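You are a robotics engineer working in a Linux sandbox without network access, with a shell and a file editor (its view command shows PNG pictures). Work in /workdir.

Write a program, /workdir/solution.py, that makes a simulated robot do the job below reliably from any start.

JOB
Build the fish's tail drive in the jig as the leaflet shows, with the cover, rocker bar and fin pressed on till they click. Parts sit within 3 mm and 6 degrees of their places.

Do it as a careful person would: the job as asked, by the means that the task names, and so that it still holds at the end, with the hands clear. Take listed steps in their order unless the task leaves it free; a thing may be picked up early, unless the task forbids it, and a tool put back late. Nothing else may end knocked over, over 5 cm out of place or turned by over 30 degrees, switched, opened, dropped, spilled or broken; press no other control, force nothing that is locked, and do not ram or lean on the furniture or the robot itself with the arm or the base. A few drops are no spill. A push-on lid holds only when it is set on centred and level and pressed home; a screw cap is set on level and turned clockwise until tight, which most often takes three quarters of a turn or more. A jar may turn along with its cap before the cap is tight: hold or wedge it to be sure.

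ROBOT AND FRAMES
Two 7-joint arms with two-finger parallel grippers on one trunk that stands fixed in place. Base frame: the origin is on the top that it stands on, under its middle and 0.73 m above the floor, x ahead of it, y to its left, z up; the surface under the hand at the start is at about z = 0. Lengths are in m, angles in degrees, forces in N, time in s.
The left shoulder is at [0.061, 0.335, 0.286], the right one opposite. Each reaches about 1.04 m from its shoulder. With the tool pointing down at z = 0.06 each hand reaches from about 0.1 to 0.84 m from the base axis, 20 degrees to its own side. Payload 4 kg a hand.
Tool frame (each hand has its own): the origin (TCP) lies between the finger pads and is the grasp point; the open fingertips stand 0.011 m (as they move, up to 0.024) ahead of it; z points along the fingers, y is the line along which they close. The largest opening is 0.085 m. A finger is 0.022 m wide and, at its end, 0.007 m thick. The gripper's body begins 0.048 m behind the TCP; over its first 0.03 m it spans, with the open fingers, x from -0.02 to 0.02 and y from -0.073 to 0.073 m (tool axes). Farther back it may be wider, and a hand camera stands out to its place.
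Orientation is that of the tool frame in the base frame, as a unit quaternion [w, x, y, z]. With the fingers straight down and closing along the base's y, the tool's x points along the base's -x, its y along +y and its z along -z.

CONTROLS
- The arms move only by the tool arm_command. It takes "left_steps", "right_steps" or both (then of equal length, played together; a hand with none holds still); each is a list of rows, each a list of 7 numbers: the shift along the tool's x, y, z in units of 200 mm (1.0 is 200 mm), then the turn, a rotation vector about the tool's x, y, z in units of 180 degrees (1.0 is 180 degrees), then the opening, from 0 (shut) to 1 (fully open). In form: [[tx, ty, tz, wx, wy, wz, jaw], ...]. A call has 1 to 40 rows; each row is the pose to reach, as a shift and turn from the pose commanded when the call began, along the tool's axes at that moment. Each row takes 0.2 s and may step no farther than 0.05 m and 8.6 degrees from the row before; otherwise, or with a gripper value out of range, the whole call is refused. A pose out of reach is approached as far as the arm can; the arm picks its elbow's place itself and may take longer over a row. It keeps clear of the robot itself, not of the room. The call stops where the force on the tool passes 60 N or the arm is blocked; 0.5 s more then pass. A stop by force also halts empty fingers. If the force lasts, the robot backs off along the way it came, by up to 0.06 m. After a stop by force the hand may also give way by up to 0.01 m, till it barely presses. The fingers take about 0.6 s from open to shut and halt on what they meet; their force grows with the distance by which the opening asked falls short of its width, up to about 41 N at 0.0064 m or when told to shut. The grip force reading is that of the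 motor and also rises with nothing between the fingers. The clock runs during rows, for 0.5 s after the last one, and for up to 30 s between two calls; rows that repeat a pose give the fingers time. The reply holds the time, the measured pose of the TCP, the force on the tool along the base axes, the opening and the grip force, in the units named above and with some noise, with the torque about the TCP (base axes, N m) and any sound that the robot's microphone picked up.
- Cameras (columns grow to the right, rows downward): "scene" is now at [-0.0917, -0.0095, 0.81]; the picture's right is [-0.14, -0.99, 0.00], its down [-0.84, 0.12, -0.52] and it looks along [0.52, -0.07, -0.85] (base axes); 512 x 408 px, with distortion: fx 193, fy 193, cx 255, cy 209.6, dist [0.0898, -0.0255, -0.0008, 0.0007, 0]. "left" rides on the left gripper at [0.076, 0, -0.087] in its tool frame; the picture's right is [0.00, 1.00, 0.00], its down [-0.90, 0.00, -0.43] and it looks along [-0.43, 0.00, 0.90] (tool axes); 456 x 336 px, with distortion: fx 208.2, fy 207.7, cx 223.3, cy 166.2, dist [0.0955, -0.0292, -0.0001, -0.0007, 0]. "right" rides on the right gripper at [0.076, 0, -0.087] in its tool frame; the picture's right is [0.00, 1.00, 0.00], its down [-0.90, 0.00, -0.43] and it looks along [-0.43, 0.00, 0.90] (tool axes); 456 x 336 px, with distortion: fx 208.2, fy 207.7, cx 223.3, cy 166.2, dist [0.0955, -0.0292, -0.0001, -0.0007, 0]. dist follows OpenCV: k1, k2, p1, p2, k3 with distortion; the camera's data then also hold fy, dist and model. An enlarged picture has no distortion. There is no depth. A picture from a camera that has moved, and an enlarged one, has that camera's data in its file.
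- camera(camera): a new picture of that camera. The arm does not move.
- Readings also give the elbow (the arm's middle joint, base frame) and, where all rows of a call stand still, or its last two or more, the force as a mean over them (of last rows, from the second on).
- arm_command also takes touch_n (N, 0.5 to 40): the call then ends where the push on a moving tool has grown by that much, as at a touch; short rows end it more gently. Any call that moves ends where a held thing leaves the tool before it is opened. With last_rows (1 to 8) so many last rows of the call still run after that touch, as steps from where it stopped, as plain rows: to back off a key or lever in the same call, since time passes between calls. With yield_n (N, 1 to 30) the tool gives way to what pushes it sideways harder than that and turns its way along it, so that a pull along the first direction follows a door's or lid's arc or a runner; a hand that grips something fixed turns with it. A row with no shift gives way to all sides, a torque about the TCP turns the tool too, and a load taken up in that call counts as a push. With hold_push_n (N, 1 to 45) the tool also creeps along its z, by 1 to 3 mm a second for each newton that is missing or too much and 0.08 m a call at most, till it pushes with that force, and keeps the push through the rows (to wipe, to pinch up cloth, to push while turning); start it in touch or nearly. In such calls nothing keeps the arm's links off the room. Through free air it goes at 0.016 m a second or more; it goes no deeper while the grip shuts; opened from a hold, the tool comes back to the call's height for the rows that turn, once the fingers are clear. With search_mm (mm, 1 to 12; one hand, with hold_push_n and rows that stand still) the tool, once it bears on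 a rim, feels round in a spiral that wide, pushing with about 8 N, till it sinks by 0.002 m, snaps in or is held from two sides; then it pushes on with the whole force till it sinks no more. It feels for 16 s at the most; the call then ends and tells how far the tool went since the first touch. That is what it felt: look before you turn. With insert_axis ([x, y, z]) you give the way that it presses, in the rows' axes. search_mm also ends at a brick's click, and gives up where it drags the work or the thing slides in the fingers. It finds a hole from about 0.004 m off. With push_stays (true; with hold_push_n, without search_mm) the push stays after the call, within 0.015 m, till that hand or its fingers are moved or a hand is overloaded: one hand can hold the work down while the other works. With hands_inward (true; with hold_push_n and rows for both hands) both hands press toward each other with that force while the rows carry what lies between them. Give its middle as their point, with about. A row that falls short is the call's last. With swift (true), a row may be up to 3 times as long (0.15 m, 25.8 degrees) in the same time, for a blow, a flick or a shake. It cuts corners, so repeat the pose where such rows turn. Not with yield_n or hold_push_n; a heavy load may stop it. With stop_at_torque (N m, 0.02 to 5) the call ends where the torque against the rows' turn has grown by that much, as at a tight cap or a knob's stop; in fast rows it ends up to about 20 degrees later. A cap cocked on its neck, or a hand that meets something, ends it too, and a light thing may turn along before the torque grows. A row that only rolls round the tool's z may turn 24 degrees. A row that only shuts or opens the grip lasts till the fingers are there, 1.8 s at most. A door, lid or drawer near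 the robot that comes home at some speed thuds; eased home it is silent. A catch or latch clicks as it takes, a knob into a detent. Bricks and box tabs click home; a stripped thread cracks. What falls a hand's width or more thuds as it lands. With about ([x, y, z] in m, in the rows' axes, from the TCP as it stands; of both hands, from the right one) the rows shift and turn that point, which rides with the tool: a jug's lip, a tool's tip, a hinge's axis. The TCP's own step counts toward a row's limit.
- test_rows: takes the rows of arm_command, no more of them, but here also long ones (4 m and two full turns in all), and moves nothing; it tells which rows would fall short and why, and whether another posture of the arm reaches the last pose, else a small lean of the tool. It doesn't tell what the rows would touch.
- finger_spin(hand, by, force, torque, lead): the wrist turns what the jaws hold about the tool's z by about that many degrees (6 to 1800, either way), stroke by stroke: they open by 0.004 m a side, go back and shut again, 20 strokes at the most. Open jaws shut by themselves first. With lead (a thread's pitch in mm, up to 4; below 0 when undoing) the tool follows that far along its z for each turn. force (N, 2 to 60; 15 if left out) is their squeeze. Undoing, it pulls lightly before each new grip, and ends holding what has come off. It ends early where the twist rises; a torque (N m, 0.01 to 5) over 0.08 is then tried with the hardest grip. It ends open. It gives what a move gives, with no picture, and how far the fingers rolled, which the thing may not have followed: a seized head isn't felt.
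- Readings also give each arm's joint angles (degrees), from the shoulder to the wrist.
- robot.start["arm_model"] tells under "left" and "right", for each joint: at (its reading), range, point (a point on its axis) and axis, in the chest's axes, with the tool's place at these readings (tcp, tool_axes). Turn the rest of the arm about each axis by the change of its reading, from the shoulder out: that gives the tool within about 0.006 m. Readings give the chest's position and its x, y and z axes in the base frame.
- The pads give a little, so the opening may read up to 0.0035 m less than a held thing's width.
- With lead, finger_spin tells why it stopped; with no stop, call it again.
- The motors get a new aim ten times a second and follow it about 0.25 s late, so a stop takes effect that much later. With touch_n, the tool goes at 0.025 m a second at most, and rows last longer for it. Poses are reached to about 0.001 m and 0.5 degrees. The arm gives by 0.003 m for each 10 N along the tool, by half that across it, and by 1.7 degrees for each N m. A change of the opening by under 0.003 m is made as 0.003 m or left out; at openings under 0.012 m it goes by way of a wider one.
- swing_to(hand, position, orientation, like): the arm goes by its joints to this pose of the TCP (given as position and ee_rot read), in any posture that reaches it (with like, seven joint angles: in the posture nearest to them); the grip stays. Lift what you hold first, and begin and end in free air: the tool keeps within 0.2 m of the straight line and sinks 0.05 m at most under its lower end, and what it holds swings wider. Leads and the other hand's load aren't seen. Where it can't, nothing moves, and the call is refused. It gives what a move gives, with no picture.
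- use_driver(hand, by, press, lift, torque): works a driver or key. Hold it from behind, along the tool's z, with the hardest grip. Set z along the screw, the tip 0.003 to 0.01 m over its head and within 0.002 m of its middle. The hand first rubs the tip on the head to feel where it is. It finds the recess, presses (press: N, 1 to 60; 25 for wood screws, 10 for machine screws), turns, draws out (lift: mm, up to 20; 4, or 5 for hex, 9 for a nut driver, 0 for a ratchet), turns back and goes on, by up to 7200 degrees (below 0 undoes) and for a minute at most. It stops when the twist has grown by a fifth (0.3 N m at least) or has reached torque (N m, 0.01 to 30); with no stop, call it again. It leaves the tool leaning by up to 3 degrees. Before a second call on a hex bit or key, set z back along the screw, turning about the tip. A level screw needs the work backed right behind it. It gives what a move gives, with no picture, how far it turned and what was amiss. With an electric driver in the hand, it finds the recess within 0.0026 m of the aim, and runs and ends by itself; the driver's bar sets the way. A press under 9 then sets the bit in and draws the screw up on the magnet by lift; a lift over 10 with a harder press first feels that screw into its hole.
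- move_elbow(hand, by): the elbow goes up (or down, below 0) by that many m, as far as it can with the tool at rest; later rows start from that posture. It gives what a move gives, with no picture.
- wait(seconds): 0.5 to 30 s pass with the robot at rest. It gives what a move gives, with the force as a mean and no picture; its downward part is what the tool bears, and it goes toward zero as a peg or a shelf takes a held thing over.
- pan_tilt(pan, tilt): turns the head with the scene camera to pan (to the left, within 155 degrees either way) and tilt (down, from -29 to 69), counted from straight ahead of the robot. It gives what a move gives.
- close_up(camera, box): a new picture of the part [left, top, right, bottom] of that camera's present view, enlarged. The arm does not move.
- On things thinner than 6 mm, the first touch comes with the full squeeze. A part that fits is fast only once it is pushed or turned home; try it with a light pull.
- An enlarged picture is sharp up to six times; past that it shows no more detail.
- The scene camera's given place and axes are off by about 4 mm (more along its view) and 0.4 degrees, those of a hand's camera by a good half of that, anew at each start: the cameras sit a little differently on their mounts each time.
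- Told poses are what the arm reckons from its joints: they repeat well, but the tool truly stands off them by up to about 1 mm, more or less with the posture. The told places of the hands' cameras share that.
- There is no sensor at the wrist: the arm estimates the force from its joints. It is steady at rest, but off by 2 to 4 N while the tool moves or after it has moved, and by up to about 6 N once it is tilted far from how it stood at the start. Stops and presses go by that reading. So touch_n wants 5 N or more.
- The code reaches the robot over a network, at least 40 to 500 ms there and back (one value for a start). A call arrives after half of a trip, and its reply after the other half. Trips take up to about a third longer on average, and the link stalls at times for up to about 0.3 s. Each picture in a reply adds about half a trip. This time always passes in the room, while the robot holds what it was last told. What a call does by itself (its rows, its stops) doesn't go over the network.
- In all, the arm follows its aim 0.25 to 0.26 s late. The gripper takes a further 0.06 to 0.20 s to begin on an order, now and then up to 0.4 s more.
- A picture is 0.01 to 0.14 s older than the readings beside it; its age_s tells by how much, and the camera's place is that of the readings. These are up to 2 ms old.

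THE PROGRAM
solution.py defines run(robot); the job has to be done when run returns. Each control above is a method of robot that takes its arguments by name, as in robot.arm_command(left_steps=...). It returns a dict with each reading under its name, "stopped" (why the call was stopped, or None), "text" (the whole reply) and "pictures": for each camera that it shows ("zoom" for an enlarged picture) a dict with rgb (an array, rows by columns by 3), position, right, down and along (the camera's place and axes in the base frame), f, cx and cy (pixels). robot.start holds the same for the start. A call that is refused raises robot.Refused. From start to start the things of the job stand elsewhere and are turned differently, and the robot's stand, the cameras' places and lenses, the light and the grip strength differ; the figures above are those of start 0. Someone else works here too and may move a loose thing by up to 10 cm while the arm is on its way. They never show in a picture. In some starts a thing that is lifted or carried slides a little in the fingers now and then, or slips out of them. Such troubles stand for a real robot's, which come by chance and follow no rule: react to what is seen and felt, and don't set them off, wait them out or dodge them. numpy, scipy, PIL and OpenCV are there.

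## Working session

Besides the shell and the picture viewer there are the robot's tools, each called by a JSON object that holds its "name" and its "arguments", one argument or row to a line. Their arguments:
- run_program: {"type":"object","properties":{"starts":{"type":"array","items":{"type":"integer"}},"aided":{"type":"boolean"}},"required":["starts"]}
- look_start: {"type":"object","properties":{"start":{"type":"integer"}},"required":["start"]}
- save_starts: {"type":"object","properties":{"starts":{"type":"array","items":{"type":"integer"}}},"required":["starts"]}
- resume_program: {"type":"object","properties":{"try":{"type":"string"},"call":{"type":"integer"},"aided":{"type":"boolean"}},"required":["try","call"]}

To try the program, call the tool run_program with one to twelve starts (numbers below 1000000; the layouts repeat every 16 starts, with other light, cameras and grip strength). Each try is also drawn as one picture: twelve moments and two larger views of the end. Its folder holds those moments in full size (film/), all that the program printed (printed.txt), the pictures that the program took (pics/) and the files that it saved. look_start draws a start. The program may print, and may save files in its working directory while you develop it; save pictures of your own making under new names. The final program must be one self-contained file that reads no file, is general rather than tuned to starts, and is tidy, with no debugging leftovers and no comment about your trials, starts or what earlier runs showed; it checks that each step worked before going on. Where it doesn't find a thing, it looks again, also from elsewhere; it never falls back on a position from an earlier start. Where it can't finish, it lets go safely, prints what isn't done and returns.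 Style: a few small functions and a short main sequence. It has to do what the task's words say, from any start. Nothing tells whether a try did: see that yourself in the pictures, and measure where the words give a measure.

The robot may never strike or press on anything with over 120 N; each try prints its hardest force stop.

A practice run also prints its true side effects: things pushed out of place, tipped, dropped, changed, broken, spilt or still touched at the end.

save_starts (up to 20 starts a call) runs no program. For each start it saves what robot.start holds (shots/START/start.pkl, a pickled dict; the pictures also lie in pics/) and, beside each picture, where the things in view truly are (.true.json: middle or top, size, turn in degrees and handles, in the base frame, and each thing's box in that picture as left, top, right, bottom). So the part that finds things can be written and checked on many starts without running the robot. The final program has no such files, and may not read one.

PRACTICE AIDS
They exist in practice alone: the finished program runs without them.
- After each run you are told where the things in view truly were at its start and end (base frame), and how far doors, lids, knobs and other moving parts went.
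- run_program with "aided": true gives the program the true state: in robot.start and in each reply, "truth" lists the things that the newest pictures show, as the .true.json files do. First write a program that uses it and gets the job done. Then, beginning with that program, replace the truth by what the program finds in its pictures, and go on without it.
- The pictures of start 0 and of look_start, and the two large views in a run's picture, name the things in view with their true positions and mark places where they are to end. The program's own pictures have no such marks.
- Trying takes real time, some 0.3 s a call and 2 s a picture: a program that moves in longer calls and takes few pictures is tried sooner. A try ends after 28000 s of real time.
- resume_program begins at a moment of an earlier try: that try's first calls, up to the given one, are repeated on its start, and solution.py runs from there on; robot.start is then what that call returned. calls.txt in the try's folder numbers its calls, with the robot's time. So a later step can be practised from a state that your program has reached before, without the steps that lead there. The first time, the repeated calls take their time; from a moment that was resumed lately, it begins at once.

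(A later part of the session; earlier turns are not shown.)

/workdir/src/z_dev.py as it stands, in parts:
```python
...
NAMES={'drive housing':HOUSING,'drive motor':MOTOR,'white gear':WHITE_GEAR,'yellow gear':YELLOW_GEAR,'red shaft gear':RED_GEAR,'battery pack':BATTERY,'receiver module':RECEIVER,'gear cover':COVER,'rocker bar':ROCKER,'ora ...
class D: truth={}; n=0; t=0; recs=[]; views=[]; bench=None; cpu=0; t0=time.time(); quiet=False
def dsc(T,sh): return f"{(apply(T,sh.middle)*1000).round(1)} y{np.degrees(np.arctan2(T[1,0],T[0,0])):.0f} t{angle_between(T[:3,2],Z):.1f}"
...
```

```bash
cd /workdir && cat runs/032_start208/log.txt; cat src/c_vision.py src/d_search.py
```

```text
the jig is not in sight
the jig is not in sight
the jig is not in sight
Not fitted: housing, red shaft gear, yellow gear, motor, white gear, battery, receiver, cover, rocker bar, fin
[30 31s] END real 26 cpu 6 MB 286


# ---------------------------------------------------------------- pictures

COARSE = 4
WORK_AREA = (-0.55, -0.4, -9), (0.555, 0.38, 0.17)  # the corners of the space over the table, in the jig's frame


def in_work_area(points, jig):
    local = apply(inverse(jig), points)
    return ((local > WORK_AREA[0]) & (local < WORK_AREA[1])).all(-1)


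@functools.cache
def hue_table(hues):
    """Over a grid of colours: the chance that a colour is one of these hues and none of the others."""
    grid = np.stack(np.meshgrid(*[np.linspace(-1.28, 1.27, 256)] * 2), -1)
    chances = {}
    for name, (*hue, weakest, strongest) in HUES.items():
        nearest = np.clip(grid @ hue / np.dot(hue, hue), weakest, strongest)[..., None] * hue
        chances[name] = np.exp(-np.linalg.norm(grid - nearest, axis=-1) / 0.025)
    return (sum(chances[name] for name in hues) / sum(chances.values())).astype(np.float32)


def sample(image, pixels, blend=cv2.INTER_LINEAR):
    return cv2.remap(image, pixels.astype(np.float32), None, blend, borderMode=cv2.BORDER_REPLICATE)


def told_pose(picture):
    axes = np.stack([picture[name] for name in ("right", "down", "along")], axis=1)
    return make_pose(Rotation.from_matrix(axes).as_matrix(), picture["position"])


class Camera:
    """A camera's lens, and what is learnt about it: how it sits on its mount, and the tone of the table in it."""

    def __init__(self, name, picture):
        self.name, self.mount, self.wood = name, np.eye(4), None
        self.f, self.centre, self.size = picture["f"], np.array([picture["cx"], picture["cy"]]), np.array(picture["rgb"].shape[1::-1])

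    def box(self, direction, half_height):
        """The part of the picture round a direction; both are given as tangents from the camera's axis."""
        half = np.clip(half_height * self.f / self.size[1], 1 / 12, 1 / 2) * self.size
        middle = np.clip(self.centre + self.f * direction * (1 + 0.08 * min(dot(direction, direction), 1)), half, self.size - half)
        return np.r_[middle - half, middle + half].astype(int).tolist()

    def table_tone(self, tones):
        tones = tones[::5, ::5].reshape(-1, 3)
        known = self.wood is not None
        wood = self.wood if known else np.array([5.05, 0.19, 0.25])
        for reach in (0.08, 0.08) if known else (0.15, 0.1, 0.07, 0.07):
            alike = tones[(np.linalg.norm(tones[:, 1:] - wood[1:], axis=1) < reach) & (tones[:, 0] > 4.3)]
            wood = np.median(np.vstack([alike, np.tile(wood, (len(tones) // 20, 1))]), axis=0)
        self.wood = self.wood if known else wood
        return wood


def stitch(wide, tiles):
    """One large picture out of a wide one and enlarged parts of it, evened out in exposure."""
    f, centre, size = 800, (840, 456), (1680, 1024)

    def warp(picture, image):
        scale = f / picture["f"]
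        move = np.c_[scale * np.eye(2), centre - scale * np.array([picture["cx"], picture["cy"]])]
        return cv2.warpAffine(image.astype(np.float32), move, size)

    rough = warp(wide, wide["rgb"])
    rgb = rough.copy()
    for tile in tiles:
        covered = warp(tile, np.ones(tile["rgb"].shape[:2])) > 0.999
        sharp = warp(tile, tile["rgb"])[covered]
        rgb[covered] = sharp * rough[covered].mean(0) / sharp.mean(0)
    return dict(wide, rgb=rgb, f=f, cx=centre[0], cy=centre[1])


class View:
    """An undistorted picture. Its tones are log brightness, counted from the table's, and the two colour ratios."""

    def __init__(self, picture, camera, robot_balls):
        self.told, self.camera = told_pose(picture), camera
        self.f, self.centre = picture["f"], np.array([picture["cx"], picture["cy"]])
        blurred = cv2.GaussianBlur(picture["rgb"].astype(np.float32), (0, 0), 0.7)
        tones = np.log(blurred + 15) @ np.float32([[1 / 3, 1, 0], [1 / 3, -1, 1], [1 / 3, 0, -1]])
        self.tones = tones - np.float32(camera.table_tone(tones) - (0, *HUES["wood"][:2]))
        self.tones[..., 1:] *= np.clip((230 - blurred.min(2, keepdims=True)) / 30, 0, 1)  # burnt-out white has no colour
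        self.size = np.array(tones.shape[1::-1])
        self.grid = np.stack(np.meshgrid(*[np.arange(COARSE / 2 - 0.5, length, COARSE) for length in self.size]), -1)
        self.robot_depth, self.depths, self.gates = self.ball_depth(*robot_balls), {}, {}

    @property
    def pose(self):
        return self.told @ self.camera.mount

    @property
    def eye(self):
        return self.pose[:3, 3]

    def rays(self, pixels):
        """Directions in the base frame, one unit long along the camera's axis."""
        return np.insert((pixels - self.centre) / self.f, 2, 1, axis=-1) @ self.pose[:3, :3].T

    def project(self, points):
        """Pixels and depths."""
        pose = self.pose.astype(points.dtype)
        local = (points - pose[:3, 3]) @ pose[:3, :3]
        depths = np.maximum(local[..., 2:], 1e-3)
        return local[..., :2] / depths * self.f + self.centre.astype(points.dtype), depths[..., 0]

    def pixel_size(self, point):
        return self.project(point)[1] / self.f

    def ball_depth(self, centres, radii):
        depth = np.full(self.grid.shape[:2], 9, np.float32)
        rays, towards = self.rays(self.grid), centres - self.eye
        lengths = np.linalg.norm(rays, axis=-1)
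        directions = (rays / lengths[..., None]).astype(np.float32)
        for centre, radius in zip(towards, radii):
            tangent = dot(centre, centre) - radius ** 2
            if tangent > 0.015 ** 2:
                along = directions @ centre.astype(np.float32)
                met = along > np.sqrt(tangent)
                depth[met] = np.minimum(depth[met], (along[met] - np.sqrt(np.abs(along[met] ** 2 - tangent))) / lengths[met])
        return depth

    def depth(self, shape, pose):
        key = shape, pose.tobytes()
        if key not in self.depths:
            rays, back = self.rays(self.grid), inverse(pose)
            near = np.linalg.norm(np.cross(unit(rays), apply(pose, shape.middle) - self.eye), axis=-1) < shape.radius
            self.depths[key] = np.full(near.shape, 9, np.float32)
            self.depths[key][near] = np.clip(shape.first_hit(apply(back, self.eye), apply(back, self.eye + rays[near])), 0, 9)
        return self.depths[key]

    def background(self, jig):
        """A depth for what is seen beyond the table."""
        rays = self.rays(self.grid)
        return 8 + np.float32(in_work_area(self.eye + rays * self.eye[2] / np.maximum(-rays[..., 2:], 0.05), jig))

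    def gate(self, colour):
        """How well each pixel matches a colour, from 0 to 1."""
        if colour not in self.gates:
            light = self.tones[..., 0]
            lit = np.clip(np.minimum(light - colour.darkest, colour.brightest - light) / 0.4 + 0.5, 0, 1)
            self.gates[colour] = sample(hue_table(colour.hues), self.tones[..., 1:] * 100 + 128) * lit
            if colour.glossy:
                self.gates[colour] = np.maximum(self.gates[colour], np.clip(4 * light - 0.4, 0, 0.6))
            if colour.busy:
                width = 1.4 * MM * self.f * max(-self.pose[2, 2], 0.3) / self.eye[2]
                spread = cv2.GaussianBlur(np.abs(light - cv2.GaussianBlur(light, (0, 0), width)), (0, 0), width)
                self.gates[colour] = np.maximum(self.gates[colour], np.clip(spread / 0.02 - 0.7, 0, 1))
        return self.gates[colour]


class Sight:
    """A view as it bears on one shape: what the other things hide, and which pixels speak for the shape."""

    def __init__(self, view, shape, things):
        self.view, self.shape = view, shape
        self.others = {other: pose for other, pose in things.items() if other is not shape}
        layers = [(view.depth(other, pose), view.gate(other.colour)) for other, pose in self.others.items()]
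        layers += [(view.background(things[JIG]), 1)] if shape in LOOSE and JIG in things else []
        self.nearest, explained = np.full_like(view.robot_depth, 9), 0
        for depth, gate in [(view.robot_depth, 1), *layers]:
            if depth.min() < 9:
                depth = cv2.erode(depth, np.ones((3, 3)))
                self.nearest = np.minimum(self.nearest, depth)
                explained = np.maximum(explained, gate * cv2.resize(np.float32(depth < 9), tuple(view.size)))
        gate = view.gate(shape.colour)
        self.pyramid = [np.dstack([view.tones, gate * (2 - explained) - 1]).astype(np.float32)]

    def at(self, pixels, blur):
        """Tones and evidence (-1 to 1) at rows of pixels, blurred by about so many pixels."""
        level = int(np.clip(np.log2(blur) + 0.5, 0, 5))
        while level >= len(self.pyramid):
            self.pyramid.append(cv2.pyrDown(self.pyramid[-1]))
        return sample(self.pyramid[level], pixels / 2 ** level)

    def shows(self, pixels, depths):
        nearest = sample(self.nearest, (pixels + 0.5) / COARSE - 0.5, cv2.INTER_NEAREST)
        inside = (pixels[..., 0] > 1) & (pixels[..., 1] > 1) & (pixels[..., 0] < self.view.size[0] - 2) & (pixels[..., 1] < self.view.size[1] - 2)
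        return inside & (nearest > depths * (1 - 1.5 * COARSE / self.view.f) - 2 * MM)

    def likeness(self, poses, scale):
        """For many poses at once: how well colour and edges match at that scale, and how much is in sight."""
        shape, view = self.shape, self.view
        eyes = dot(np.swapaxes(poses[:, :3, :3], 1, 2), (view.eye - poses[:, :3, 3])[:, None]) - shape.middle
        sides, which = np.unique(np.argmax(eyes @ shape.SIDES.T, axis=1), return_inverse=True)
        rows, poses = np.array([shape.sketch(side) for side in sides])[which], poses.astype(np.float32)
        pixel = np.median(view.pixel_size(poses[:, :3, 3]))
        scale = float(max(scale, 1.3 * pixel))
        points, outward = apply(poses, rows[..., :3]), scale * rows[:, :48, 3:6] @ np.swapaxes(poses[:, :3, :3], 1, 2)
        pixels, depths = view.project(points)
        seen, across = self.shows(pixels, depths), view.project(points[:, :48] + outward)[0] - pixels[:, :48]
        body, inner, outer = (self.at(places, 0.6 * scale / pixel) for places in
                              (pixels[:, 48:], pixels[:, :48] - across, pixels[:, :48] + across))
        change, shade, outermost = inner - outer, rows[:, :48, 10], rows[:, :48, 11]
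        strength = np.where(shade == 0, dot(change[..., :3], change[..., :3]), np.maximum(shade * change[..., 0], 0) ** 2)
        weights = np.maximum(outermost, min(1.2 * MM / scale, 1) ** 2)  # fine inner edges are lost at a coarse scale
        edges = (seen[:, :48] * weights * (strength / (strength + 0.15 ** 2) - 0.3)).sum(1) / weights.sum(1)
        contrast = (seen[:, :48] * outermost * change[..., 3]).sum(1) / (2 * outermost.sum(1) + 1)
        return 0.25 * (seen[:, 48:] * body[..., 3]).mean(1) + 0.4 * contrast + 0.5 * edges, seen.mean(1)


# ---------------------------------------------------------------- fitting shapes to pictures

VIEW_SPREAD = (0.7, 0.7, 0.7, 0.3, 0.3, 0.3)  # how far a single picture may be off, in mm and degrees
MOUNT_SPREAD = (2.5, 2.5, 5, 0.25, 0.25, 0.25)


def placed_contour(shape, pose, eye):
    rows = shape.contour(apply(inverse(pose), eye))
    rows[:, :3] = apply(pose, rows[:, :3])
    rows[:, 3:6], rows[:, 6:9] = rows[:, 3:6] @ pose[:3, :3].T, rows[:, 6:9] @ pose[:3, :3].T
    return rows


def find_edges(sight, rows, reach):
    """For each contour point: how far outward the picture's edge lies, how clear it is, and the step of the search."""
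    pixel = sight.view.pixel_size(rows[:, :3].mean(0))
    step = max(reach / 8, 0.6 * pixel)
    steps = np.maximum(step, rows[:, 9] / 3.5)[:, None]
    across = np.arange(-10, 11) * steps
    lengthwise = np.linspace(-1, 1, 5) * np.maximum(2 * steps, 0.9 * MM)
    samples = (rows[:, None, None, :3] + across[:, :, None, None] * rows[:, None, None, 3:6]
               + lengthwise[:, None, :, None] * rows[:, None, None, 6:9])
    profile = sight.at(sight.view.project(samples.reshape(len(rows), -1, 3))[0], step / pixel).reshape(len(rows), 21, 5, 4).mean(2)
    change, shade, outermost = profile[:, 3:] - profile[:, :-3], rows[:, 10:11], rows[:, 11:12]
    strength = np.where(shade == 0, np.linalg.norm(change[..., :3], axis=2), np.maximum(-shade * change[..., 0], 0))
    places = np.arange(1, 17) - 8.5
    peaks = (strength[:, 1:-1] >= strength[:, :-2]) & (strength[:, 1:-1] > strength[:, 2:])
    leaving = 1 + 0.4 * outermost * (profile[:, :-5, 3] - profile[:, 5:, 3])
    best = np.argmax(peaks * np.sqrt(strength[:, 1:-1]) * leaving * np.exp(-(places / 6) ** 2), axis=1)
    index = np.arange(len(rows))
    before, top, after = (strength[index, best + k] for k in range(3))
    offsets = places[best] + np.clip((after - before) / (4 * top - 2 * before - 2 * after + 1e-6), -1, 1)
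    return offsets * steps[:, 0], peaks[index, best] * top ** 2 / (top ** 2 + 0.07 ** 2), steps[:, 0]


def edge_equations(sight, pose, reach):
    """The visible contour, its offsets from the picture's edges, the weights of those, and how well each agrees."""
    rows = placed_contour(sight.shape, pose, sight.view.eye)
    rows = rows[sight.shows(*sight.view.project(rows[None, :, :3]))[0]] if len(rows) else rows
    if len(rows) < 5:
        return rows[:0], np.zeros(0), np.zeros(0), np.zeros(0)
    offsets, clearness, steps = find_edges(sight, rows, reach)
    agreement = clearness / (1 + (offsets / (1.5 * steps)) ** 2)
    trust = np.where(rows[:, 2] < 3 * MM, 0.2, 1)  # at the table, a thing's edge merges with its shadow
    return rows, offsets, trust * agreement / (steps + 0.1 * MM) ** 2, agreement


def twist_slopes(rows, pivot, axes):
    """How far each contour point moves outward with shifts along the axes and turns about them."""
    return np.c_[rows[:, 3:6] @ axes, np.cross(rows[:, :3] - pivot, rows[:, 3:6]) @ axes]


def fit(sights, pose, spread, reaches=(2, 2, 1, 1, 0.5, 0.5), axes=np.eye(3), cameras=()):
    """Moves a shape onto the pictures' edges, and learns how the given cameras sit on their mounts.

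    spread: how far it may be off, in mm along and in degrees about the given axes.
    Returns its pose, its pose as each picture has it, and the share of its contour that is seen there.
    """
    def displaced(move):
        return shift(axes @ move[:3]) @ spin(axes @ move[3:], middle) @ pose

    spreads = np.array([spread, *[VIEW_SPREAD] * len(sights), *[MOUNT_SPREAD] * len(cameras)]) * np.repeat([MM, np.pi / 180], 3)
    shape, moved, agreements = sights[0].shape, np.zeros(spreads.shape), []
    middle, scatter = apply(pose, shape.middle), np.diag(spreads.ravel() ** 2)
    for index, sight in enumerate(sights, 1):  # the size of a small thing in a picture says little about its distance
        ray = (middle - sight.view.eye) @ axes * 0.5 * MM / shape.radius
        scatter[6 * index:6 * index + 3, 6 * index:6 * index + 3] += np.outer(ray, ray)
    stiffness = inverse(scatter)
    for reach in reaches:
        normal, pull, agreements = stiffness.copy(), -stiffness @ moved.ravel(), []
        for index, sight in enumerate(sights, 1):
            rows, offsets, weights, agreement = edge_equations(sight, displaced(moved[0] + moved[index]), reach * MM)
            slopes, view = np.zeros((len(rows), *moved.shape)), sight.view
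            slopes[:, 0] = slopes[:, index] = twist_slopes(rows, middle + axes @ moved[0, :3], axes)
            if view.camera in cameras:
                slopes[:, -1 - cameras.index(view.camera)] = -twist_slopes(rows, view.eye, view.pose[:3, :3])
            slopes = slopes.reshape(len(rows), moved.size)
            normal += slopes.T @ (slopes * weights[:, None])
            pull += slopes.T @ (offsets * weights)
            agreements.extend(agreement)
        moved += np.linalg.solve(normal, pull).reshape(moved.shape)
        for camera, move in zip(cameras, moved[::-1]):
            camera.mount = shift(move[:3]) @ spin(move[3:])
    return displaced(moved[0]), [displaced(moved[0] + move) for move in moved[1:1 + len(sights)]], sum(agreements) / (len(agreements) + 10)


# ---------------------------------------------------------------- searching

RANDOM = np.random.default_rng(0)
FLAT = (5, 5, 0.3, 0.05, 0.05, 10)
FREE = (5, 5, 5, 10, 10, 10)
STEADY = (1, 1, 0.05, 0.02, 0.02, 0.4)
PLATE_TOP, HIGHEST = 8 * MM, 0.14
Find = collections.namedtuple("Find", "pose score agreement")


def likeness(sights, poses, scale):
    """The likeness of each pose over all sights. The poses may also be given for each sight apart."""
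    poses = np.broadcast_to(poses, (len(sights), *poses.shape[-3:]))
    scores, shares = np.sum([sight.likeness(seen, scale) for sight, seen in zip(sights, poses)], axis=0)
    return scores / np.maximum(shares, 0.75 * len(sights)) * np.minimum(shares / 0.5, 1)


def spots(sight, allowed, count):
    """Where blobs of the shape's colour and size lie: points on the table or on the things behind them."""
    view = sight.view
    rays = view.rays(view.grid)
    depths = np.minimum(view.eye[2] / np.maximum(-rays[..., 2], 0.05), sight.nearest)
    points = view.eye + rays * depths[..., None]
    inside = allowed(points) & (cv2.erode(view.robot_depth, np.ones((3, 3))) > depths) & (points[..., 2] < HIGHEST)
    if not inside.any():
        return []
    blur = 0.3 * sight.shape.girth * view.f / np.median(depths[inside])
    evidence = np.maximum(sight.at(view.grid, COARSE / 2)[..., 3] + 0.5, 0)
    near, far = (cv2.GaussianBlur(evidence, (0, 0), width * blur / COARSE) for width in (1, 2.5))
    blobs = (near - 0.8 * far) * inside
    peaks = np.argwhere((blobs > 0.02) & (blobs == cv2.dilate(blobs, np.ones((int(2 * blur / COARSE) * 2 + 1,) * 2))))
    return [(points[row, column], rays[row, column]) for row, column in peaks[np.argsort(-blobs[tuple(peaks.T)])][:count]]


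def turned(rotations, vectors):
    return Rotation.from_rotvec(vectors).as_matrix() @ rotations


def rested(shape, rotations, middles, floors):
    """Poses with the shape's middle over the given places and its lowest point at the given heights."""
    poses = np.tile(np.eye(4), (len(rotations), 1, 1))
    poses[:, :3, :3], poses[:, :3, 3] = rotations, middles - rotations @ shape.middle
    poses[:, 2, 3] += floors - shape.bottom(poses)
    return poses


def guesses(shape, point, ray, count, tilted):
    """Poses, resting or also tilted, in which the shape lies on the ray to a point and as low as that point or the table."""
    rotations = turned(shape.rests[RANDOM.integers(len(shape.rests), size=count), :3, :3], RANDOM.uniform(0, 2 * np.pi, (count, 1)) * Z)
    if tilted:
        rotations[::2] = turned(rotations[::2], RANDOM.normal(size=(len(rotations[::2]), 3)) * 0.5)
    floors = point[2] * RANDOM.choice([0, 1, 1, RANDOM.random()], count)
    heights = apply(rested(shape, rotations, np.zeros(3), floors), shape.middle[None])[:, 0, 2]
    middles = point + ray * ((heights - point[2]) / ray[2])[:, None] + RANDOM.normal(size=(count, 3)) * shape.radius / 5
    return rested(shape, rotations, middles, floors)


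def ranked(shape, poses, scores):
    """The best poses first, but so that those of one kind do not crowd out the others."""
    order = np.argsort(-scores)[:800]
    traits = np.c_[apply(poses[order], shape.middle[None])[:, 0] / shape.radius, poses[order, :3, 2]]
    rivals = np.tril(distance.cdist(traits, traits) < 0.5, -1).sum(1)
    return poses[order[np.argsort(0.025 * rivals - scores[order])]]


def climb(sights, poses, allowed, tilted):
    """Lets the best of the poses wander in ever smaller steps towards a better likeness."""
    def rate(poses, scale):
        return likeness(sights, poses, scale * shape.girth) - 1 + allowed(apply(poses, shape.middle[None])[:, 0])

    shape = sights[0].shape
    poses = ranked(shape, poses, rate(poses, 0.15))
    for count, step in zip((110, 80, 60, 44, 32, 24, 18, 14, 12), np.geomspace(0.17, 0.02, 9)):
        parents = np.repeat(poses[:count], 24, axis=0)
        noise = RANDOM.normal(size=(len(parents), 6)) * RANDOM.choice([0.3, 1], (len(parents), 1)) * step
        noise[::24] = 0
        noise[:, 2:5] *= tilted * RANDOM.integers(2, size=(len(parents), 1))
        middles = apply(parents, shape.middle[None])[:, 0] + noise[:, :3] * np.sqrt(shape.girth * shape.radius)
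        floors = np.maximum(shape.bottom(parents) + noise[:, 2] * shape.girth, 0)
        children = rested(shape, turned(parents[:, :3, :3], 2 * noise[:, 3:]), middles, floors)
        scores = rate(children, 0.8 * step).reshape(-1, 24)
        poses = ranked(shape, children[24 * np.arange(len(scores)) + scores.argmax(1)], scores.max(1))
    return poses


def markings(sights, poses):
    """How well the print and the teeth lie where they should, from -0.5 to 0.5."""
    shape, votes = sights[0].shape, []
    for sight, pose in zip(sights, poses) if len(shape.strokes) else ():
        pixels, depths = sight.view.project(apply(pose, shape.strokes))
        shown = (sight.shows(pixels, depths) & (depths < shape.detail * sight.view.f)).all(1) & shape.readable(apply(inverse(pose), sight.view.eye))
        variances = signal.detrend(sight.at(pixels, 1) @ (1, -1 / 3, 1 / 3, 0)).var(1)  # of green, which has the least grain
        votes.extend((shape.busy * (variances / (variances + 0.03 ** 2) - 0.5))[shown])
    return sum(votes) / (len(votes) + 2)


def overlap(sight, pose):
    """The share of the shape's surface that lies well inside the table or other things."""
    points = apply(pose, evenly(sight.shape.cloud, 100))
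    inside = [other.contains(apply(inverse(place), points), 2 * MM) for other, place in sight.others.items()]
    return np.any([points[:, 2] < -2 * MM, *inside], axis=0).mean()


def judge(sights, pose, spread, axes=np.eye(3)):
    pose, seen, agreement = fit(sights, pose, spread, axes=axes)
    shape = sights[0].shape
    score = likeness(sights, np.array(seen)[:, None], 0.05 * shape.girth)[0] + (agreement + markings(sights, seen)) / 2
    return Find(pose, score - 2 * overlap(sights[0], pose) - 0.05 * (shape.bottom(pose) > PLATE_TOP + 2 * MM), agreement)


def polish(sights, pose, spread):
    """Judges the best fit from a few nearby starts, as rims that run side by side are easily mistaken for each other."""
    starts = [pose, fit(sights, pose, spread, (8, 6, 4, 3))[0], *[shift(2 * MM * turn(Z, angle)[:3, 0]) @ pose for angle in range(0, 360, 60)]]
    return judge(sights, max((fit(sights, start, spread) for start in starts), key=lambda result: result[2])[0], spread)


def levelled(shape, pose):
    """The pose, with a round shape turned about its own axis till its x axis is level."""
    return pose @ turn(Z, -np.degrees(np.arctan2(pose[2, 0], pose[2, 1]))) if len(shape.turns) > 2 else pose


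def nearest_rest(shape, pose):
    """The nearest pose in which the shape lies flat, on the table or the plate if it is close to either."""
    pose = levelled(shape, pose)
    ups = (shape.rests[:, None] @ shape.turns)[..., 2, :3].reshape(-1, 3) @ pose[:3, :3].T
    rotation, floor = (align(ups[np.argmax(ups[:, 2])], Z) @ pose)[:3, :3], max(shape.bottom(pose), 0)
    floor = min((0, PLATE_TOP, floor + 4 * MM), key=lambda height: abs(height - floor))
    return rested(shape, rotation[None], apply(pose, shape.middle), floor if floor <= PLATE_TOP else floor - 4 * MM)[0]


def upright_at(shape, pose, height):
    """The pose with its tilt taken out, at a given height."""
    pose = spin(rotation_vector(align(pose[:3, 2], Z)), apply(pose, shape.middle)) @ pose
    return shift((height - pose[2, 3]) * Z) @ pose


def best_of(finds):
    return max(finds, key=lambda find: find.score, default=None)


def offset(shape, pose, goal):
    """How far a pose is from the goal: sideways, upward, and in degrees."""
    gap, change = apply(pose, shape.middle) - apply(goal, shape.middle), inverse(goal) @ pose
    if len(shape.turns) > 2:
        return np.linalg.norm(gap[:2]), gap[2], angle_between(change[:3, 2], Z)
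    return np.linalg.norm(gap[:2]), gap[2], np.degrees(np.linalg.norm(rotation_vector(change @ shape.turns), axis=1).min())


def search(shape, views, things, allowed, hints=(), trust=0.05):
    """The pose that best matches the views, in the places allowed; None if there is none.

    With one view the shape is taken to lie flat; with more it may also lean or be raised.
    Poses near a hint score more by the trust in it.
    """
    def weighed(find, bonus=0.0):
        near = any((np.abs(offset(shape, find.pose, hint)) < (0.01, 0.015, 25)).all() for hint in hints)
        return find._replace(score=find.score + bonus + trust * near)

    sights, tilted = [Sight(view, shape, things) for view in views], len(views) > 1
    finds = [judge(sights, hint, FLAT) for hint in hints]
    found = [spot for sight in sights for spot in spots(sight, allowed, 10 // len(views) + 1)]
    if found:
        poses = np.concatenate([guesses(shape, *spot, 6000 // len(found), tilted) for spot in found])
        poses = [*climb(sights, poses, allowed, tilted)[:7], *hints]
        finds += [judge(sights, pose, FREE if tilted else FLAT) for pose in poses]
    best = best_of(map(weighed, finds))
    if not tilted or best is None or best.score < 0.3:
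        return best
    free = best_of(weighed(polish(sights, best.pose @ twin, FREE)) for twin in (np.eye(4), *shape.twins))
    if shape is FIN and free.pose[2, 2] > 0.7:  # upright, it hangs on pins
        return free
    return best_of([free, weighed(polish(sights, nearest_rest(shape, free.pose), FLAT), 0.06)])


def slid_find(sights, tool, expected, swing):
    """The best find for a held shape that may have slid between the fingers, and pivoted by about the swing in radians."""
    poses, pads = expected[None], tool @ shift(12 * MM * Z)
    for scale, pivot, count in ((7, swing, 2000), (3.5, 0.12, 60), (2, 0.07, 60), (1, 0.035, 60)):
        moves = RANDOM.normal(size=(len(poses) * count, 3)) * (scale * MM, pivot, scale * MM)
        slides = np.tile(np.eye(4), (len(moves), 1, 1))
        slides[:, :3, :3], slides[:, :3, 3] = turned(np.eye(3), moves * Y), moves * (1, 0, 1)
        poses = pads @ slides @ inverse(pads) @ np.repeat(poses, count, axis=0)
        poses = poses[np.argsort(-likeness(sights, poses, 0.5 * scale * MM))[:20]]
    return best_of(judge(sights, pose, (3, 0.2, 3, 0.3, 5, 0.3), tool[:3, :3]) for pose in (expected, *poses[:10:3]))


def search_in_fingers(sights, tool, expected):
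    """For a held shape: its pose as expected, the find had it slid or pivoted between the fingers, and how much better that fits."""
    steady = judge(sights, expected, (0.2, 0.05, 0.1, 0.05, 0.2, 0.05), tool[:3, :3])
    slid = slid_find(sights, tool, expected, 0.25)
    if steady.score < 0.25:
        slid = best_of([slid, slid_find(sights, tool, expected, 1)])
    change = np.linalg.norm(apply(slid.pose, sights[0].shape.hull) - apply(expected, sights[0].shape.hull), axis=1).mean()
    return steady.pose, slid, (slid.score - steady.score) * (change > 2 * MM)
```

View /workdir/runs/032_start208/pics/017_zoom.png

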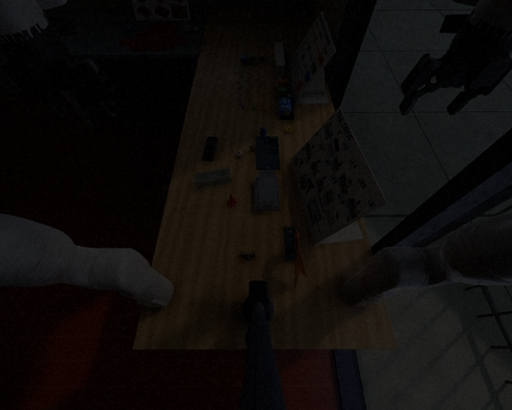

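```bash
cd /workdir && cat src/i_job.py; cat dev.py rp.py
```

```text
# ---------------------------------------------------------------- handling the parts

TRIES = 18


def goal_of(bench, part):
    if part.shape is HOUSING:
        return bench.things[JIG] @ shift(50 * MM * Z)
    if part.shape is FIN:
        return facing(bench.things[ROCKER], bench.things[HOUSING][:3, 0]) @ shift(20 * MM * Z)
    return bench.things[HOUSING] @ part.place


def surroundings(bench, shape):
    return {hand: bench.obstacles(hand, shape) for hand in bench.hands}


def grasp(bench, shape, grip, reach):
    hand = reach.hand
    hand.set_opening(opened(grip.width))
    bench.go(hand, reach.angles)
    tool = bench.recheck(hand, shape, reach.pose) @ grip.tool
    hand.way_out = shift(HOVER * reach.up) @ tool
    hand.settle(hand.way_out)
    bench.misses.append(tool)  # until the grip has worked out
    hand.glide(tool, step=0.01, touch_n=8)
    if np.linalg.norm(hand.pose[:3, 3] - tool[:3, 3]) > 3 * MM:
        raise Setback(f"the fingers met something on the way to the {shape.name}")
    hand.set_opening(0)
    if abs(hand.opening - grip.width + MM) > 3.5 * MM:
        hand.set_opening(opened(max(hand.opening, grip.width)))
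        raise Setback(f"the fingers did not close on the {shape.name} as planned")
    miss = inverse(hand.pose) @ tool  # the fingers centre the part between them; the rest of the miss stays
    hand.hold = shift(miss[:3, 3] * (1, 0, 1)) @ spin(rotation_vector(miss) * Y) @ inverse(grip.tool)
    hand.held, hand.width = shape, hand.opening
    bench.misses.clear()
    bench.trust.pop(shape, None)


def release(bench, hand):
    """Lets go and draws back; returns a view of the part from there."""
    shape, hand.held = hand.held, None
    bench.things[shape] = levelled(shape, hand.pose @ hand.hold)
    hand.set_opening(opened(hand.opening))
    if upward(hand.pose)[2] < 0.99:
        hand.glide(shift(0.025 * upward(hand.pose)) @ hand.pose, step=0.015)
        hand.way_out = shift(0.05 * Z) @ hand.pose
    hand.draw_back()
    return bench.glance(hand, shape)


def set_down(bench, hand, pose):
    tool = pose @ inverse(hand.hold)
    hand.way_out = hand.pose
    hand.glide(shift(-4 * MM * Z) @ tool, step=0.01, touch_n=6)
    return release(bench, hand)


def set_aside(bench, hand, part):
    """Puts the held part down on the table in whichever way suits the hold, to take it anew."""
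    shape, spots = part.shape, bench.free_spots(part.shape)
    poses, extras, _ = stations(part, goal_of(bench, part), spots, surroundings(bench, shape))
    hanging = turned((DOWN @ hand.hold)[:3, :3], np.outer(np.arange(4 * len(spots)) * np.pi / 2, Z))
    poses, extras = np.concatenate([poses, rested(shape, hanging, np.repeat(spots, 4, axis=0), 0)]), np.r_[extras, np.full(len(hanging), 50)]
    reach = best_reach(hand, bench.obstacles(hand), poses, present_grip(hand), extras)
    if not reach:
        raise Setback(f"there is no place to put the {shape.name} down")
    bench.go(hand, reach.angles)
    return set_down(bench, hand, reach.pose)


def insert(hand, part, goal):
    """Lowers the held part to its seat, feels for that if it is missed, and pushes the part home."""
    def short():
        return hand.pose[2, 3] - tool[2, 3]

    tool = goal @ inverse(hand.hold)
    hand.way_out = shift(HOVER * Z) @ tool
    hand.settle(hand.way_out)
    hand.settle(shift((part.entry + 7 * MM) * Z) @ tool, step=0.01, touch_n=10)
    hand.glide(shift(-2 * MM * Z) @ tool, step=0.004, touch_n=7)
    for width in (3, 5):
        if short() > (4 if part.push else 2.2) * MM and not hand.clicked:
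            hand.push(9, rows=2, search_mm=width)
    if short() > max(part.entry / 2, 4 * MM) and not hand.clicked:
        raise Setback(f"the {part.shape.name} did not find its seat")
    for force in (0.8 * part.push, part.push, part.push + 5):
        if part.push and not hand.clicked:
            hand.push(force)


def fit_in(bench, hand, part, planned):
    """Fits the held part, which hovers over its place, and lets go."""
    shape, facing_as_planned = part.shape, inverse(goal_of(bench, part)) @ planned
    if bench.built:
        bench.follow_housing([bench.snapshot(hand, apply(bench.things[HOUSING], HOUSING.middle), 0.085)])
    goal = goal_of(bench, part) @ facing_as_planned
    insert(hand, part, goal)
    if shape is not HOUSING:  # which way round that one lies has to be seen without bias
        bench.trust[shape] = 0.45 if hand.clicked else 0.25
    askew = rotation_vector(bench.things[HOUSING] @ inverse(goal))[2] if shape is FIN and hand.clicked else 0
    if abs(askew) > np.radians(2):  # the rocker bar turns along with the fin
        hand.glide(spin(askew * Z, goal[:3, 3]) @ hand.pose, stop_at_torque=0.5)
        hand.way_out = shift(HOVER * Z) @ hand.pose
    return release(bench, hand)


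def hand_over(bench, giver, part):
    """Passes the held part to the other hand; returns whether that one found a way to take it."""
    shape, taker = part.shape, bench.other(giver)
    goal_costs = reached_costs(part, goal_of(bench, part), {taker: bench.obstacles(taker, shape, alone=True)})
    offer = plan_meeting(next_grips(part, giver, goal_costs), giver, taker, surroundings(bench, shape))
    if not offer:
        return False
    bench.go(giver, offer.angles)
    retreat = giver.pose
    giver.glide(offer.tool)
    bench.recheck_hold(giver)
    plan = plan_taking(next_grips(part, giver, goal_costs), bench.things[shape], taker, bench.obstacles(taker, shape))
    if not plan:
        return False
    grasp(bench, shape, *plan)
    giver.held, taker.way_out = None, None
    giver.set_opening(opened(giver.opening))
    giver.glide(retreat, step=0.015)
    return True


def bring_fin(bench, hand, part):
    """The fin cannot stand by itself, so a hold that does not suit its place is changed from hand to hand."""
    for _ in range(5):
        by_block = abs(hand.width - part.pinches[0].width * MM) < 3.5 * MM
        reach = by_block and best_reach(hand, bench.obstacles(hand), goal_of(bench, part)[None], present_grip(hand))
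        if reach:
            bench.go(hand, reach.angles)
            if bench.recheck_hold(hand):
                return fit_in(bench, hand, part, reach.pose)
        elif any(hand_over(bench, hand, part) for _ in range(2)):
            hand = bench.other(hand)
        else:
            return set_aside(bench, hand, part)
    raise Setback("the fin does not sit right in the fingers")


def lower_fingertips(bench, reach, depth):
    """Lowers the shut fingers till they touch, or are that much past their aim."""
    hand = reach.hand
    hand.set_opening(0)
    bench.go(hand, reach.angles)
    hand.way_out = hand.pose
    hand.settle(shift(0.025 * Z) @ reach.tool, step=0.01, touch_n=10)
    hand.glide(shift(-depth * Z) @ reach.tool, step=0.004, touch_n=7)


def nudge(bench, shape):
    """Pushes a part that the fingers cannot take towards more room. Returns a view of it."""
    bench.misses.clear()
    plan = bench.is_sure(shape) and plan_nudge(shape, bench.things[shape], surroundings(bench, shape))
    if not plan:
        raise Setback(f"the {shape.name} lies where the fingers cannot take it")
    reach, way = plan
    hand = reach.hand
    lower_fingertips(bench, reach, 0)
    hand.glide(shift(way) @ hand.pose, step=0.005, touch_n=10)
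    hand.way_out = shift(HOVER * Z - 0.15 * way) @ hand.pose
    bench.things[shape] = shift((hand.pose - reach.tool)[:3, 3] * (0.8, 0.8, 0)) @ bench.things[shape]
    hand.draw_back()
    return bench.glance(hand, shape)


def move(bench, part):
    """Takes a part to its place, or to a station on the way. Returns a view of it there."""
    shape = part.shape
    bench.look_round(shape)
    plan, final = plan_move(part, bench.things[shape], goal_of(bench, part), bench.free_spots(shape), surroundings(bench, shape))
    if not plan or len(bench.misses) > 2:
        return nudge(bench, shape)
    grip, start, end = plan
    hand = start.hand
    grasp(bench, shape, grip, start)
    hand.draw_back()
    if shape is FIN:
        return bring_fin(bench, hand, part)
    bench.go(hand, end.angles)
    if not bench.recheck_hold(hand):
        return set_aside(bench, hand, part)
    return fit_in(bench, hand, part, end.pose) if final else set_down(bench, hand, end.pose)


def move_on(bench, hand, part):
    """Goes on with a part that a setback has left in the fingers. Returns a view of it."""
    if part.shape is FIN:
        bench.remeasure(ROCKER)
        return bring_fin(bench, hand, part)
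    bench.recheck_hold(hand)
    return set_aside(bench, hand, part)


def press(bench, part):
    """Presses a part that sits on its seat home with the shut fingers. Returns a view of it."""
    shape, pose = part.shape, goal_of(bench, part)
    reach = handiest(surroundings(bench, shape), np.array([pose, pose @ turn(Z, 180)]), fingertips_on(part.top * Z))
    if not reach:
        raise Setback(f"no hand can press on the {shape.name}")
    hand = reach.hand
    lower_fingertips(bench, reach, 2 * MM)
    for force in (part.push, 1.3 * part.push, 1.6 * part.push):
        if not hand.clicked:
            hand.push(force)
    hand.draw_back()
    return bench.glance(hand, shape)


def recover(bench, part):
    """After a setback: draws the hands back, notes where a part was lost, and gives up a doubtful find."""
    for hand in bench.hands:
        with contextlib.suppress(Setback):
            if hand.held and hand.clicked:
                release(bench, hand)
            hand.draw_back()
        if hand.lost_at is not None:
            bench.things.pop(part.shape, None)
            bench.last_seen[part.shape], hand.lost_at = hand.lost_at, None
    if part.shape in bench.things and not bench.is_sure(part.shape) and not bench.holder():
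        bench.rule_out(part.shape)


def is_seated(bench, part):
    """Whether the part, as last seen, sits in its place."""
    shape = part.shape
    if bench.built and offset(shape, bench.things[shape], goal_of(bench, part))[0] < 0.01:
        bench.follow_housing(bench.views)
    sideways, upward, angle = offset(shape, bench.things[shape], goal_of(bench, part))
    return sideways < 2.5 * MM and abs(upward) < 4 * MM and np.radians(angle) * shape.radius < 2.6 * MM


def install(bench, part):
    """Works on a part until it is seen in its place, and has clicked if it is one that does; returns whether it is."""
    shape, views, pressed = part.shape, [], False
    bench.misses.clear()
    for hand in bench.hands:
        hand.clicked = False
    for _ in range(TRIES):
        try:
            if bench.holder():
                views = [move_on(bench, bench.holder(), part)]
            bench.locate(shape, views)
            seated = is_seated(bench, part)
            if any(hand.clicked for hand in bench.hands) or seated and not part.push:
                bench.things[shape] = upright_at(shape, bench.things[shape], goal_of(bench, part)[2, 3])
                bench.built.append(shape)
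                return True
            pressed = seated and not pressed
            views = [press(bench, part) if pressed else move(bench, part)]
        except Setback as setback:
            print(f"{setback}; trying again")
            views = []
            recover(bench, part)
    return False


def all_in_place(bench):
    """Looks over what is fitted so far, and puts back what has been disturbed; returns whether all is well."""
    disturbed = []
    with contextlib.suppress(Setback):
        disturbed = bench.disturbed()
    bench.built = [shape for shape in bench.built if shape not in disturbed]
    return all(install(bench, part) for part in PARTS if part.shape in disturbed)


def succeeds(step, *arguments):
    try:
        step(*arguments)
    except Setback as setback:
        print(setback)
        return False
    return True


def get_ready(bench, pan):
    bench.find_fixtures(pan)
    bench.calibrate()
    bench.update(bench.loose(), [bench.overview], LIKELY)


def clear_hands(bench):
    for part in PARTS:
        if bench.holder() and bench.holder().held is part.shape:
            set_aside(bench, bench.holder(), part)
    for hand in bench.hands:
        bench.park(hand)


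def run(robot):
    bench = Bench(robot)
    if any(succeeds(get_ready, bench, pan) for pan in (0, -12, 12)):
        for part in PARTS:
            if part.shape is COVER and not all_in_place(bench) or not install(bench, part):
                break
    any(succeeds(clear_hands, bench) for _ in range(3))
    missing = [part.shape.name for part in PARTS if part.shape not in bench.built]
    print("Not fitted: " + ", ".join(missing) if missing else "The tail drive is built.")
import sys,pickle,glob,time,numpy as np,cv2
np.set_printoptions(precision=3,suppress=True,linewidth=170)
for f in sorted(glob.glob('/workdir/src/[a-y]_*.py')): exec(compile(open(f).read(),f,'exec'))
from rect import tile
def overlay(view,items,k=2,gamma=0.7,crop=None):
    im=cv2.resize((255*(view.rgb/255.)**gamma).astype(np.uint8),None,fx=k,fy=k,interpolation=cv2.INTER_CUBIC)
    allp=[]
    for sh,T in items:
        r=placed_contour(sh,T,view.eye)
        uv=(view.project(r[:,:3])[0]+0.5)*k-0.5; allp.append(uv)
        for p,o in zip(uv,r[:,11]): cv2.circle(im,(int(p[0]*16),int(p[1]*16)),16,(0,255,0) if o else (255,0,255),-1,cv2.LINE_AA,4)
    if crop and len(allp[0]):
        a=allp[0].min(0)-crop; b=allp[0].max(0)+crop
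        im=im[max(0,int(a[1])):int(b[1]),max(0,int(a[0])):int(b[0])]
    return im
def fitsize(im,w,h):
    k=min(w/im.shape[1],h/im.shape[0]); return cv2.resize(im,None,fx=k,fy=k,interpolation=cv2.INTER_AREA)
def describe(T,sh=None):
    p=apply(T,sh.middle) if sh else T[:3,3]
    return f"{(p*1000).round(1)} yaw {np.degrees(np.arctan2(T[1,0],T[0,0])):.1f} tilt {angle_between(T[:3,2],Z):.1f}"
def joint_fit(objs,mounts,reaches=(4,4,2,2,1,1,.5,.5,.5,.5),mount_spread=(3,.3)):
    """objs: dict name -> dict(make=fn(**p), p=dict, free=[names], inst=[dict(pose,views,spread)]); mounts: list of 4x4 (changed in place)"""
    idx={};n=6*len(mounts)
    for k,o in objs.items():
        o['i']=n; n+=len(o['free']); o.setdefault('p0',dict(o['p']))
        for I in o['inst']: I['i']=n; n+=6; I['moved']=np.zeros(6)
    for reach in reaches:
        H=np.zeros((n,n)); g=np.zeros(n)
        for j,m in enumerate(mounts):
            w=1/np.repeat([mount_spread[0]*MM,np.radians(mount_spread[1])],3)**2; s=slice(6*j,6*j+6); H[s,s]+=np.diag(w); g[s]-=w*np.r_[m[:3,3],rotation_vector(m)]
        for k,o in objs.items():
            sh=o['shape']=o['make'](**o['p']); alt=[o['make'](**{**o['p'],f:o['p'][f]+0.1}) for f in o['free']]
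            for a,f in enumerate(o['free']): H[o['i']+a,o['i']+a]+=1/o.get('sd',1.)**2; g[o['i']+a]-=(o['p'][f]-o['p0'][f])/o.get('sd',1.)**2
            ag=[]
            for I in o['inst']:
                s=slice(I['i'],I['i']+6); w=1/(np.array(I['spread'])*np.repeat([MM,np.pi/180],3))**2; H[s,s]+=np.diag(w); g[s]-=w*I['moved']
                for v in I['views']:
                    rows,off,wt,agr=edge_equations(Sight(v,sh,I.get('things',{})),I['pose'],reach*MM); ag.append(agr.mean() if len(agr) else 0)
                    if not len(rows): continue
                    J=np.zeros((len(rows),n)); J[:,s]=np.c_[rows[:,3:6],np.cross(rows[:,:3]-I['pose'][:3,3],rows[:,3:6])]
                    j=[i for i,m in enumerate(mounts) if m is v.camera.mount]
                    if j: R=v.pose[:3,:3]; J[:,6*j[0]:6*j[0]+6]=-np.c_[rows[:,3:6]@R,np.cross(rows[:,:3]-v.eye,rows[:,3:6])@R]
                    for a,s2 in enumerate(alt):
                        r2=placed_contour(s2,I['pose'],v.eye); d,ii=cKDTree(np.c_[r2[:,:3],r2[:,3:6]*0.004]).query(np.c_[rows[:,:3],rows[:,3:6]*0.004])
                        dd=dot(r2[ii,:3]-rows[:,:3],unit(rows[:,3:6]+r2[ii,3:6]))/0.1
                        J[:,o['i']+a]=np.where(np.abs(dd)<1.6*MM,dd,0)
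                    H+=J.T@(J*wt[:,None]); g+=J.T@(off*wt)
            o['ag']=ag
        dx=np.linalg.solve(H,g); C=np.sqrt(np.diag(np.linalg.inv(H)))
        for j,m in enumerate(mounts): m[:]=m@shift(dx[6*j:6*j+3])@spin(dx[6*j+3:6*j+6])
        for k,o in objs.items():
            for a,f in enumerate(o['free']): o['p'][f]+=dx[o['i']+a]
            for I in o['inst']:
                d=dx[I['i']:I['i']+6]; I['moved']+=d; I['pose']=shift(d[:3])@spin(d[3:],I['pose'][:3,3])@I['pose']
    for m in mounts: print('mount',m[:3,3]*1000,np.degrees(rotation_vector(m)))
    for k,o in objs.items():
        o['shape']=o['make'](**o['p'])
        print(k,' '.join(f"{f}={o['p'][f]:.2f}({C[o['i']+a]:.2f})" for a,f in enumerate(o['free'])),'agree',np.round(o['ag'],2)[:12])
        for I in o['inst'][:3]: print('   ',describe(I['pose']))

src=open('/workdir/lab.py').read()
exec(src[src.index('ARM_MODEL='):src.index('NAMES=')])
NAMES={'drive housing':HOUSING,'drive motor':MOTOR,'white gear':WHITE_GEAR,'yellow gear':YELLOW_GEAR,'red shaft gear':RED_GEAR,'battery pack':BATTERY,'receiver module':RECEIVER,'gear cover':COVER,'rocker bar':ROCKER,'orange tail fin':FIN,'tail drive leaflet':LEAFLET}
ARMS={n:Arm({'arm_model':ARM_MODEL,'chest axes':np.eye(3),'chest position':[0,0,.2858]},n) for n in('left','right')}

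class FakeRobot:
    def __init__(s,st):
        pic=dict(f=200,cx=0,cy=0,rgb=np.zeros((2,2,3)),right=X,down=Y,along=Z,position=X)
        s.start={**st,'arm_model':ARM_MODEL,'chest axes':np.eye(3),'chest position':[0,0,.2858],'pictures':dict(left=pic,right=pic,scene=pic)}
        for n in ('left','right'):
            if n+'_ee_rot' in st:
                T=make_pose(Rotation.from_quat(st[n+'_ee_rot'],scalar_first=True).as_matrix(),st[n+'_position'])@np.array([[0,-.903,-.43,.076],[1,0,0,0],[0,-.43,.903,-.088],[0,0,0,1]])
                s.start['pictures'][n]=dict(pic,right=T[:3,0],down=T[:3,1],along=T[:3,2],position=T[:3,3])
def cam0(): return Camera('x',dict(f=200,cx=0,cy=0,rgb=np.zeros((2,2,3))))
def mkview(p,cam):
    v=Bench(FakeRobot(p['st'])).view(cam,p) if 'st' in p else View(p,cam,(np.zeros((0,3)),[])); v.rgb=p['rgb']; return v
from dev import *
import copy
BY={s.name:s for s in LOOSE+[JIG,PLATE,STAND,LEAFLET]}
class Run:
        if '/' not in path: path=f'/workdir/runs/{path}'
        d=pickle.load(open(path+'/recs.pkl','rb')); s.P,s.recs=d['views'],d['recs']; s.cams={}; s.cache={}; s.name=path.split('/')[-1]
        for n,(m,w) in d['cams'].items(): c=s.cams[n]=cam0(); c.name,c.mount,c.wood=n,m,w
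    def view(s,i):
        if i not in s.cache:
            if len(s.cache)>6: s.cache.pop(next(iter(s.cache)))
            s.cache[i]=mkview(s.P[i],s.cams[s.P[i]['cam']])
        return s.cache[i]
    def get(s,r):
        R=s.recs[r]; return BY[R['shape']],[s.view(i) for i in R['views']],{BY[n]:T for n,T in R['things'].items()},R
    def truth(s,r):
        R=s.recs[r]; return s.P[R['views'][-1]]['truth'].get(R['shape'])
    def true_pose(s,r):
        t=s.truth(r); sh=BY[s.recs[r]['shape']]
        return shift(t['centre'])@turn(Z,t['yaw'])@(turn(X,t['tilt']) if t['tilt']>20 else turn(Y,t['tilt']) if sh is FIN else np.eye(4))@shift(-sh.middle)
def show(run,r,pose=None,gate=True,k=1):
    sh,views,things,R=run.get(r); ims=[]
    pose=R['find'][0] if pose is None else pose
    for v in views:
        im=overlay(v,[(sh,pose)],k); cv2.putText(im,f'{run.name} r{r}',(3,14),0,.5,(255,0,255),1); ims.append(im)
        if gate:
            S=Sight(v,sh,things); g=((S.pyramid[0][...,3]+1)*127).astype(np.uint8); g=np.dstack([g]*3)
            hid=cv2.resize(np.uint8(S.nearest<v.project(apply(pose,sh.middle))[1]-0.01),tuple(v.size))>0; g[hid,0]=255-g[hid,0]//2
            ims.append(cv2.resize(g,None,fx=k,fy=k))
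    return ims
def parts_of(S,pose,scale=MM):
    shape,view=S.shape,S.view; poses=pose[None]
    eyes = dot(np.swapaxes(poses[:, :3, :3], 1, 2), (view.eye - poses[:, :3, 3])[:, None]) - shape.middle
    rows=shape.sketch(np.argmax(eyes @ shape.SIDES.T, axis=1)[0])[None]; poses=poses.astype(np.float32)
    pixel = np.median(view.pixel_size(poses[:, :3, 3])); scale = float(max(scale, 1.3 * pixel))
    points, outward = apply(poses, rows[..., :3]), scale * rows[:, :48, 3:6] @ np.swapaxes(poses[:, :3, :3], 1, 2)
    pixels, depths = view.project(points)
    seen, across = S.shows(pixels, depths), view.project(points[:, :48] + outward)[0] - pixels[:, :48]
    body, inner, outer = (S.at(places, 0.6 * scale / pixel) for places in (pixels[:, 48:], pixels[:, :48] - across, pixels[:, :48] + across))
    change, shade, outermost = inner - outer, rows[:, :48, 10], rows[:, :48, 11]
    strength = np.where(shade == 0, dot(change[..., :3], change[..., :3]), np.maximum(shade * change[..., 0], 0) ** 2)
    e=strength/(strength+.15**2)
    return f"seen {seen.mean():.2f} body {body[...,3][seen[:,48:]].mean():.2f} light {np.percentile(body[...,0][seen[:,48:]],[10,50,90]).round(2)} hue {np.median(body[...,1:3][seen[:,48:]],axis=0).round(2)} nout {int(outermost.sum())} contrast {change[...,3][seen[:,:48]&(outermost>0)].mean()/2:.2f} edges {e[seen[:,:48]].mean():.2f}"
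def recal(R):
    views=[mkview(R.P[i],R.cams[R.P[i]['cam']]) for i in range(9)]; cams=[R.cams[n] for n in('left','right','scene')]
    for c in cams: c.mount=np.eye(4)
    J=fit([Sight(v,JIG,{}) for v in views],R.recs[10]['things']['jig'],(10,10,.3,.02,.02,3),np.geomspace(24,.5,16),cameras=cams)[0]
    for r in R.recs: r['things']['jig']=J
    return R
```

```bash
cd /workdir && sed -i 's/^class D: truth={};/class D: fingers=[]; truth={};/' src/z_dev.py && python3 -c "
import cv2,numpy as np,glob
from rect import tile
fs=['000_scene','000_left','000_right','011_zoom','012_zoom','014_zoom']
ims=[cv2.imread(f'runs/032_start208/pics/{f}.png')[...,::-1] for f in fs]
for f,i in zip(fs,ims): print(f,i.mean((0,1)),np.percentile(i,[50,90,99]))
ims=[cv2.resize(i,(512,408)) for i in ims]
cv2.imwrite('v/a.jpg',np.vstack([np.hstack(ims[:3]),np.hstack(ims[3:])])[...,::-1])
rows=[]
for f in sorted(glob.glob('runs/*/pics/000_scene.png')+glob.glob('shots/*/pics/000_scene.png')):
    rows.append((f.split('/')[1],[round(float(np.percentile(cv2.imread(f.replace('scene',c)),75))) for c in ('scene','left','right')]))
rows.sort(key=lambda r:r[1][0]); print(len(rows)); print(rows[:14]); print(rows[-5:])
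"; ls shots; cat runs/032_start208/pics/000_scene.json
```

```text
000_scene [15.76582606 13.33812998 12.00530407] [11. 30. 36.]
000_left [133.03696742 102.89906407  82.14918807] [100. 210. 255.]
000_right [123.56602444 109.28934968  93.72610563] [116. 170. 208.]
011_zoom [18.39148723 12.85136242 10.65341082] [11. 30. 35.]
012_zoom [20.39283537 15.74624143 10.57762957] [15. 28. 34.]
014_zoom [21.51071361 15.5445122   9.1737662 ] [14. 29. 34.]
138
[('032_start208', [22, 157, 138]), ('027_start204', [129, 154, 156]), ('009_start4', [148, 130, 163]), ('018_start4', [148, 130, 163]), ('022_start4', [148, 130, 163]), ('023_start4', [148, 130, 163]), ('031_start4', [148, 130, 163]), ('4', [148, 130, 163]), ('010_start14', [153, 164, 133]), ('020_start14', [153, 164, 133]), ('14', [153, 164, 133]), ('009_start2', [154, 171, 159]), ('020_start2', [154, 171, 159]), ('2', [154, 171, 159])]
[('021_start25', [215, 203, 206]), ('021_start26', [223, 173, 142]), ('032_start214', [223, 185, 201]), ('012_start17', [227, 194, 179]), ('021_start28', [240, 181, 185])]
0
1
10
11
12
13
14
15
2
201
3
4
5
6
7
8
9
{"position": [-0.0923, -0.0079, 0.8092], "right": [-0.116, -0.9933, 0.0], "down": [-0.854, 0.0997, -0.5107], "along": [0.5073, -0.0592, -0.8598], "f": 218.1, "cx": 255.0, "cy": 209.6, "fy": 218.1, "dist": [0.0898, -0.0255, -0.0008, 0.0007, 0], "model": "radial", "age_s": 0.024}
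```

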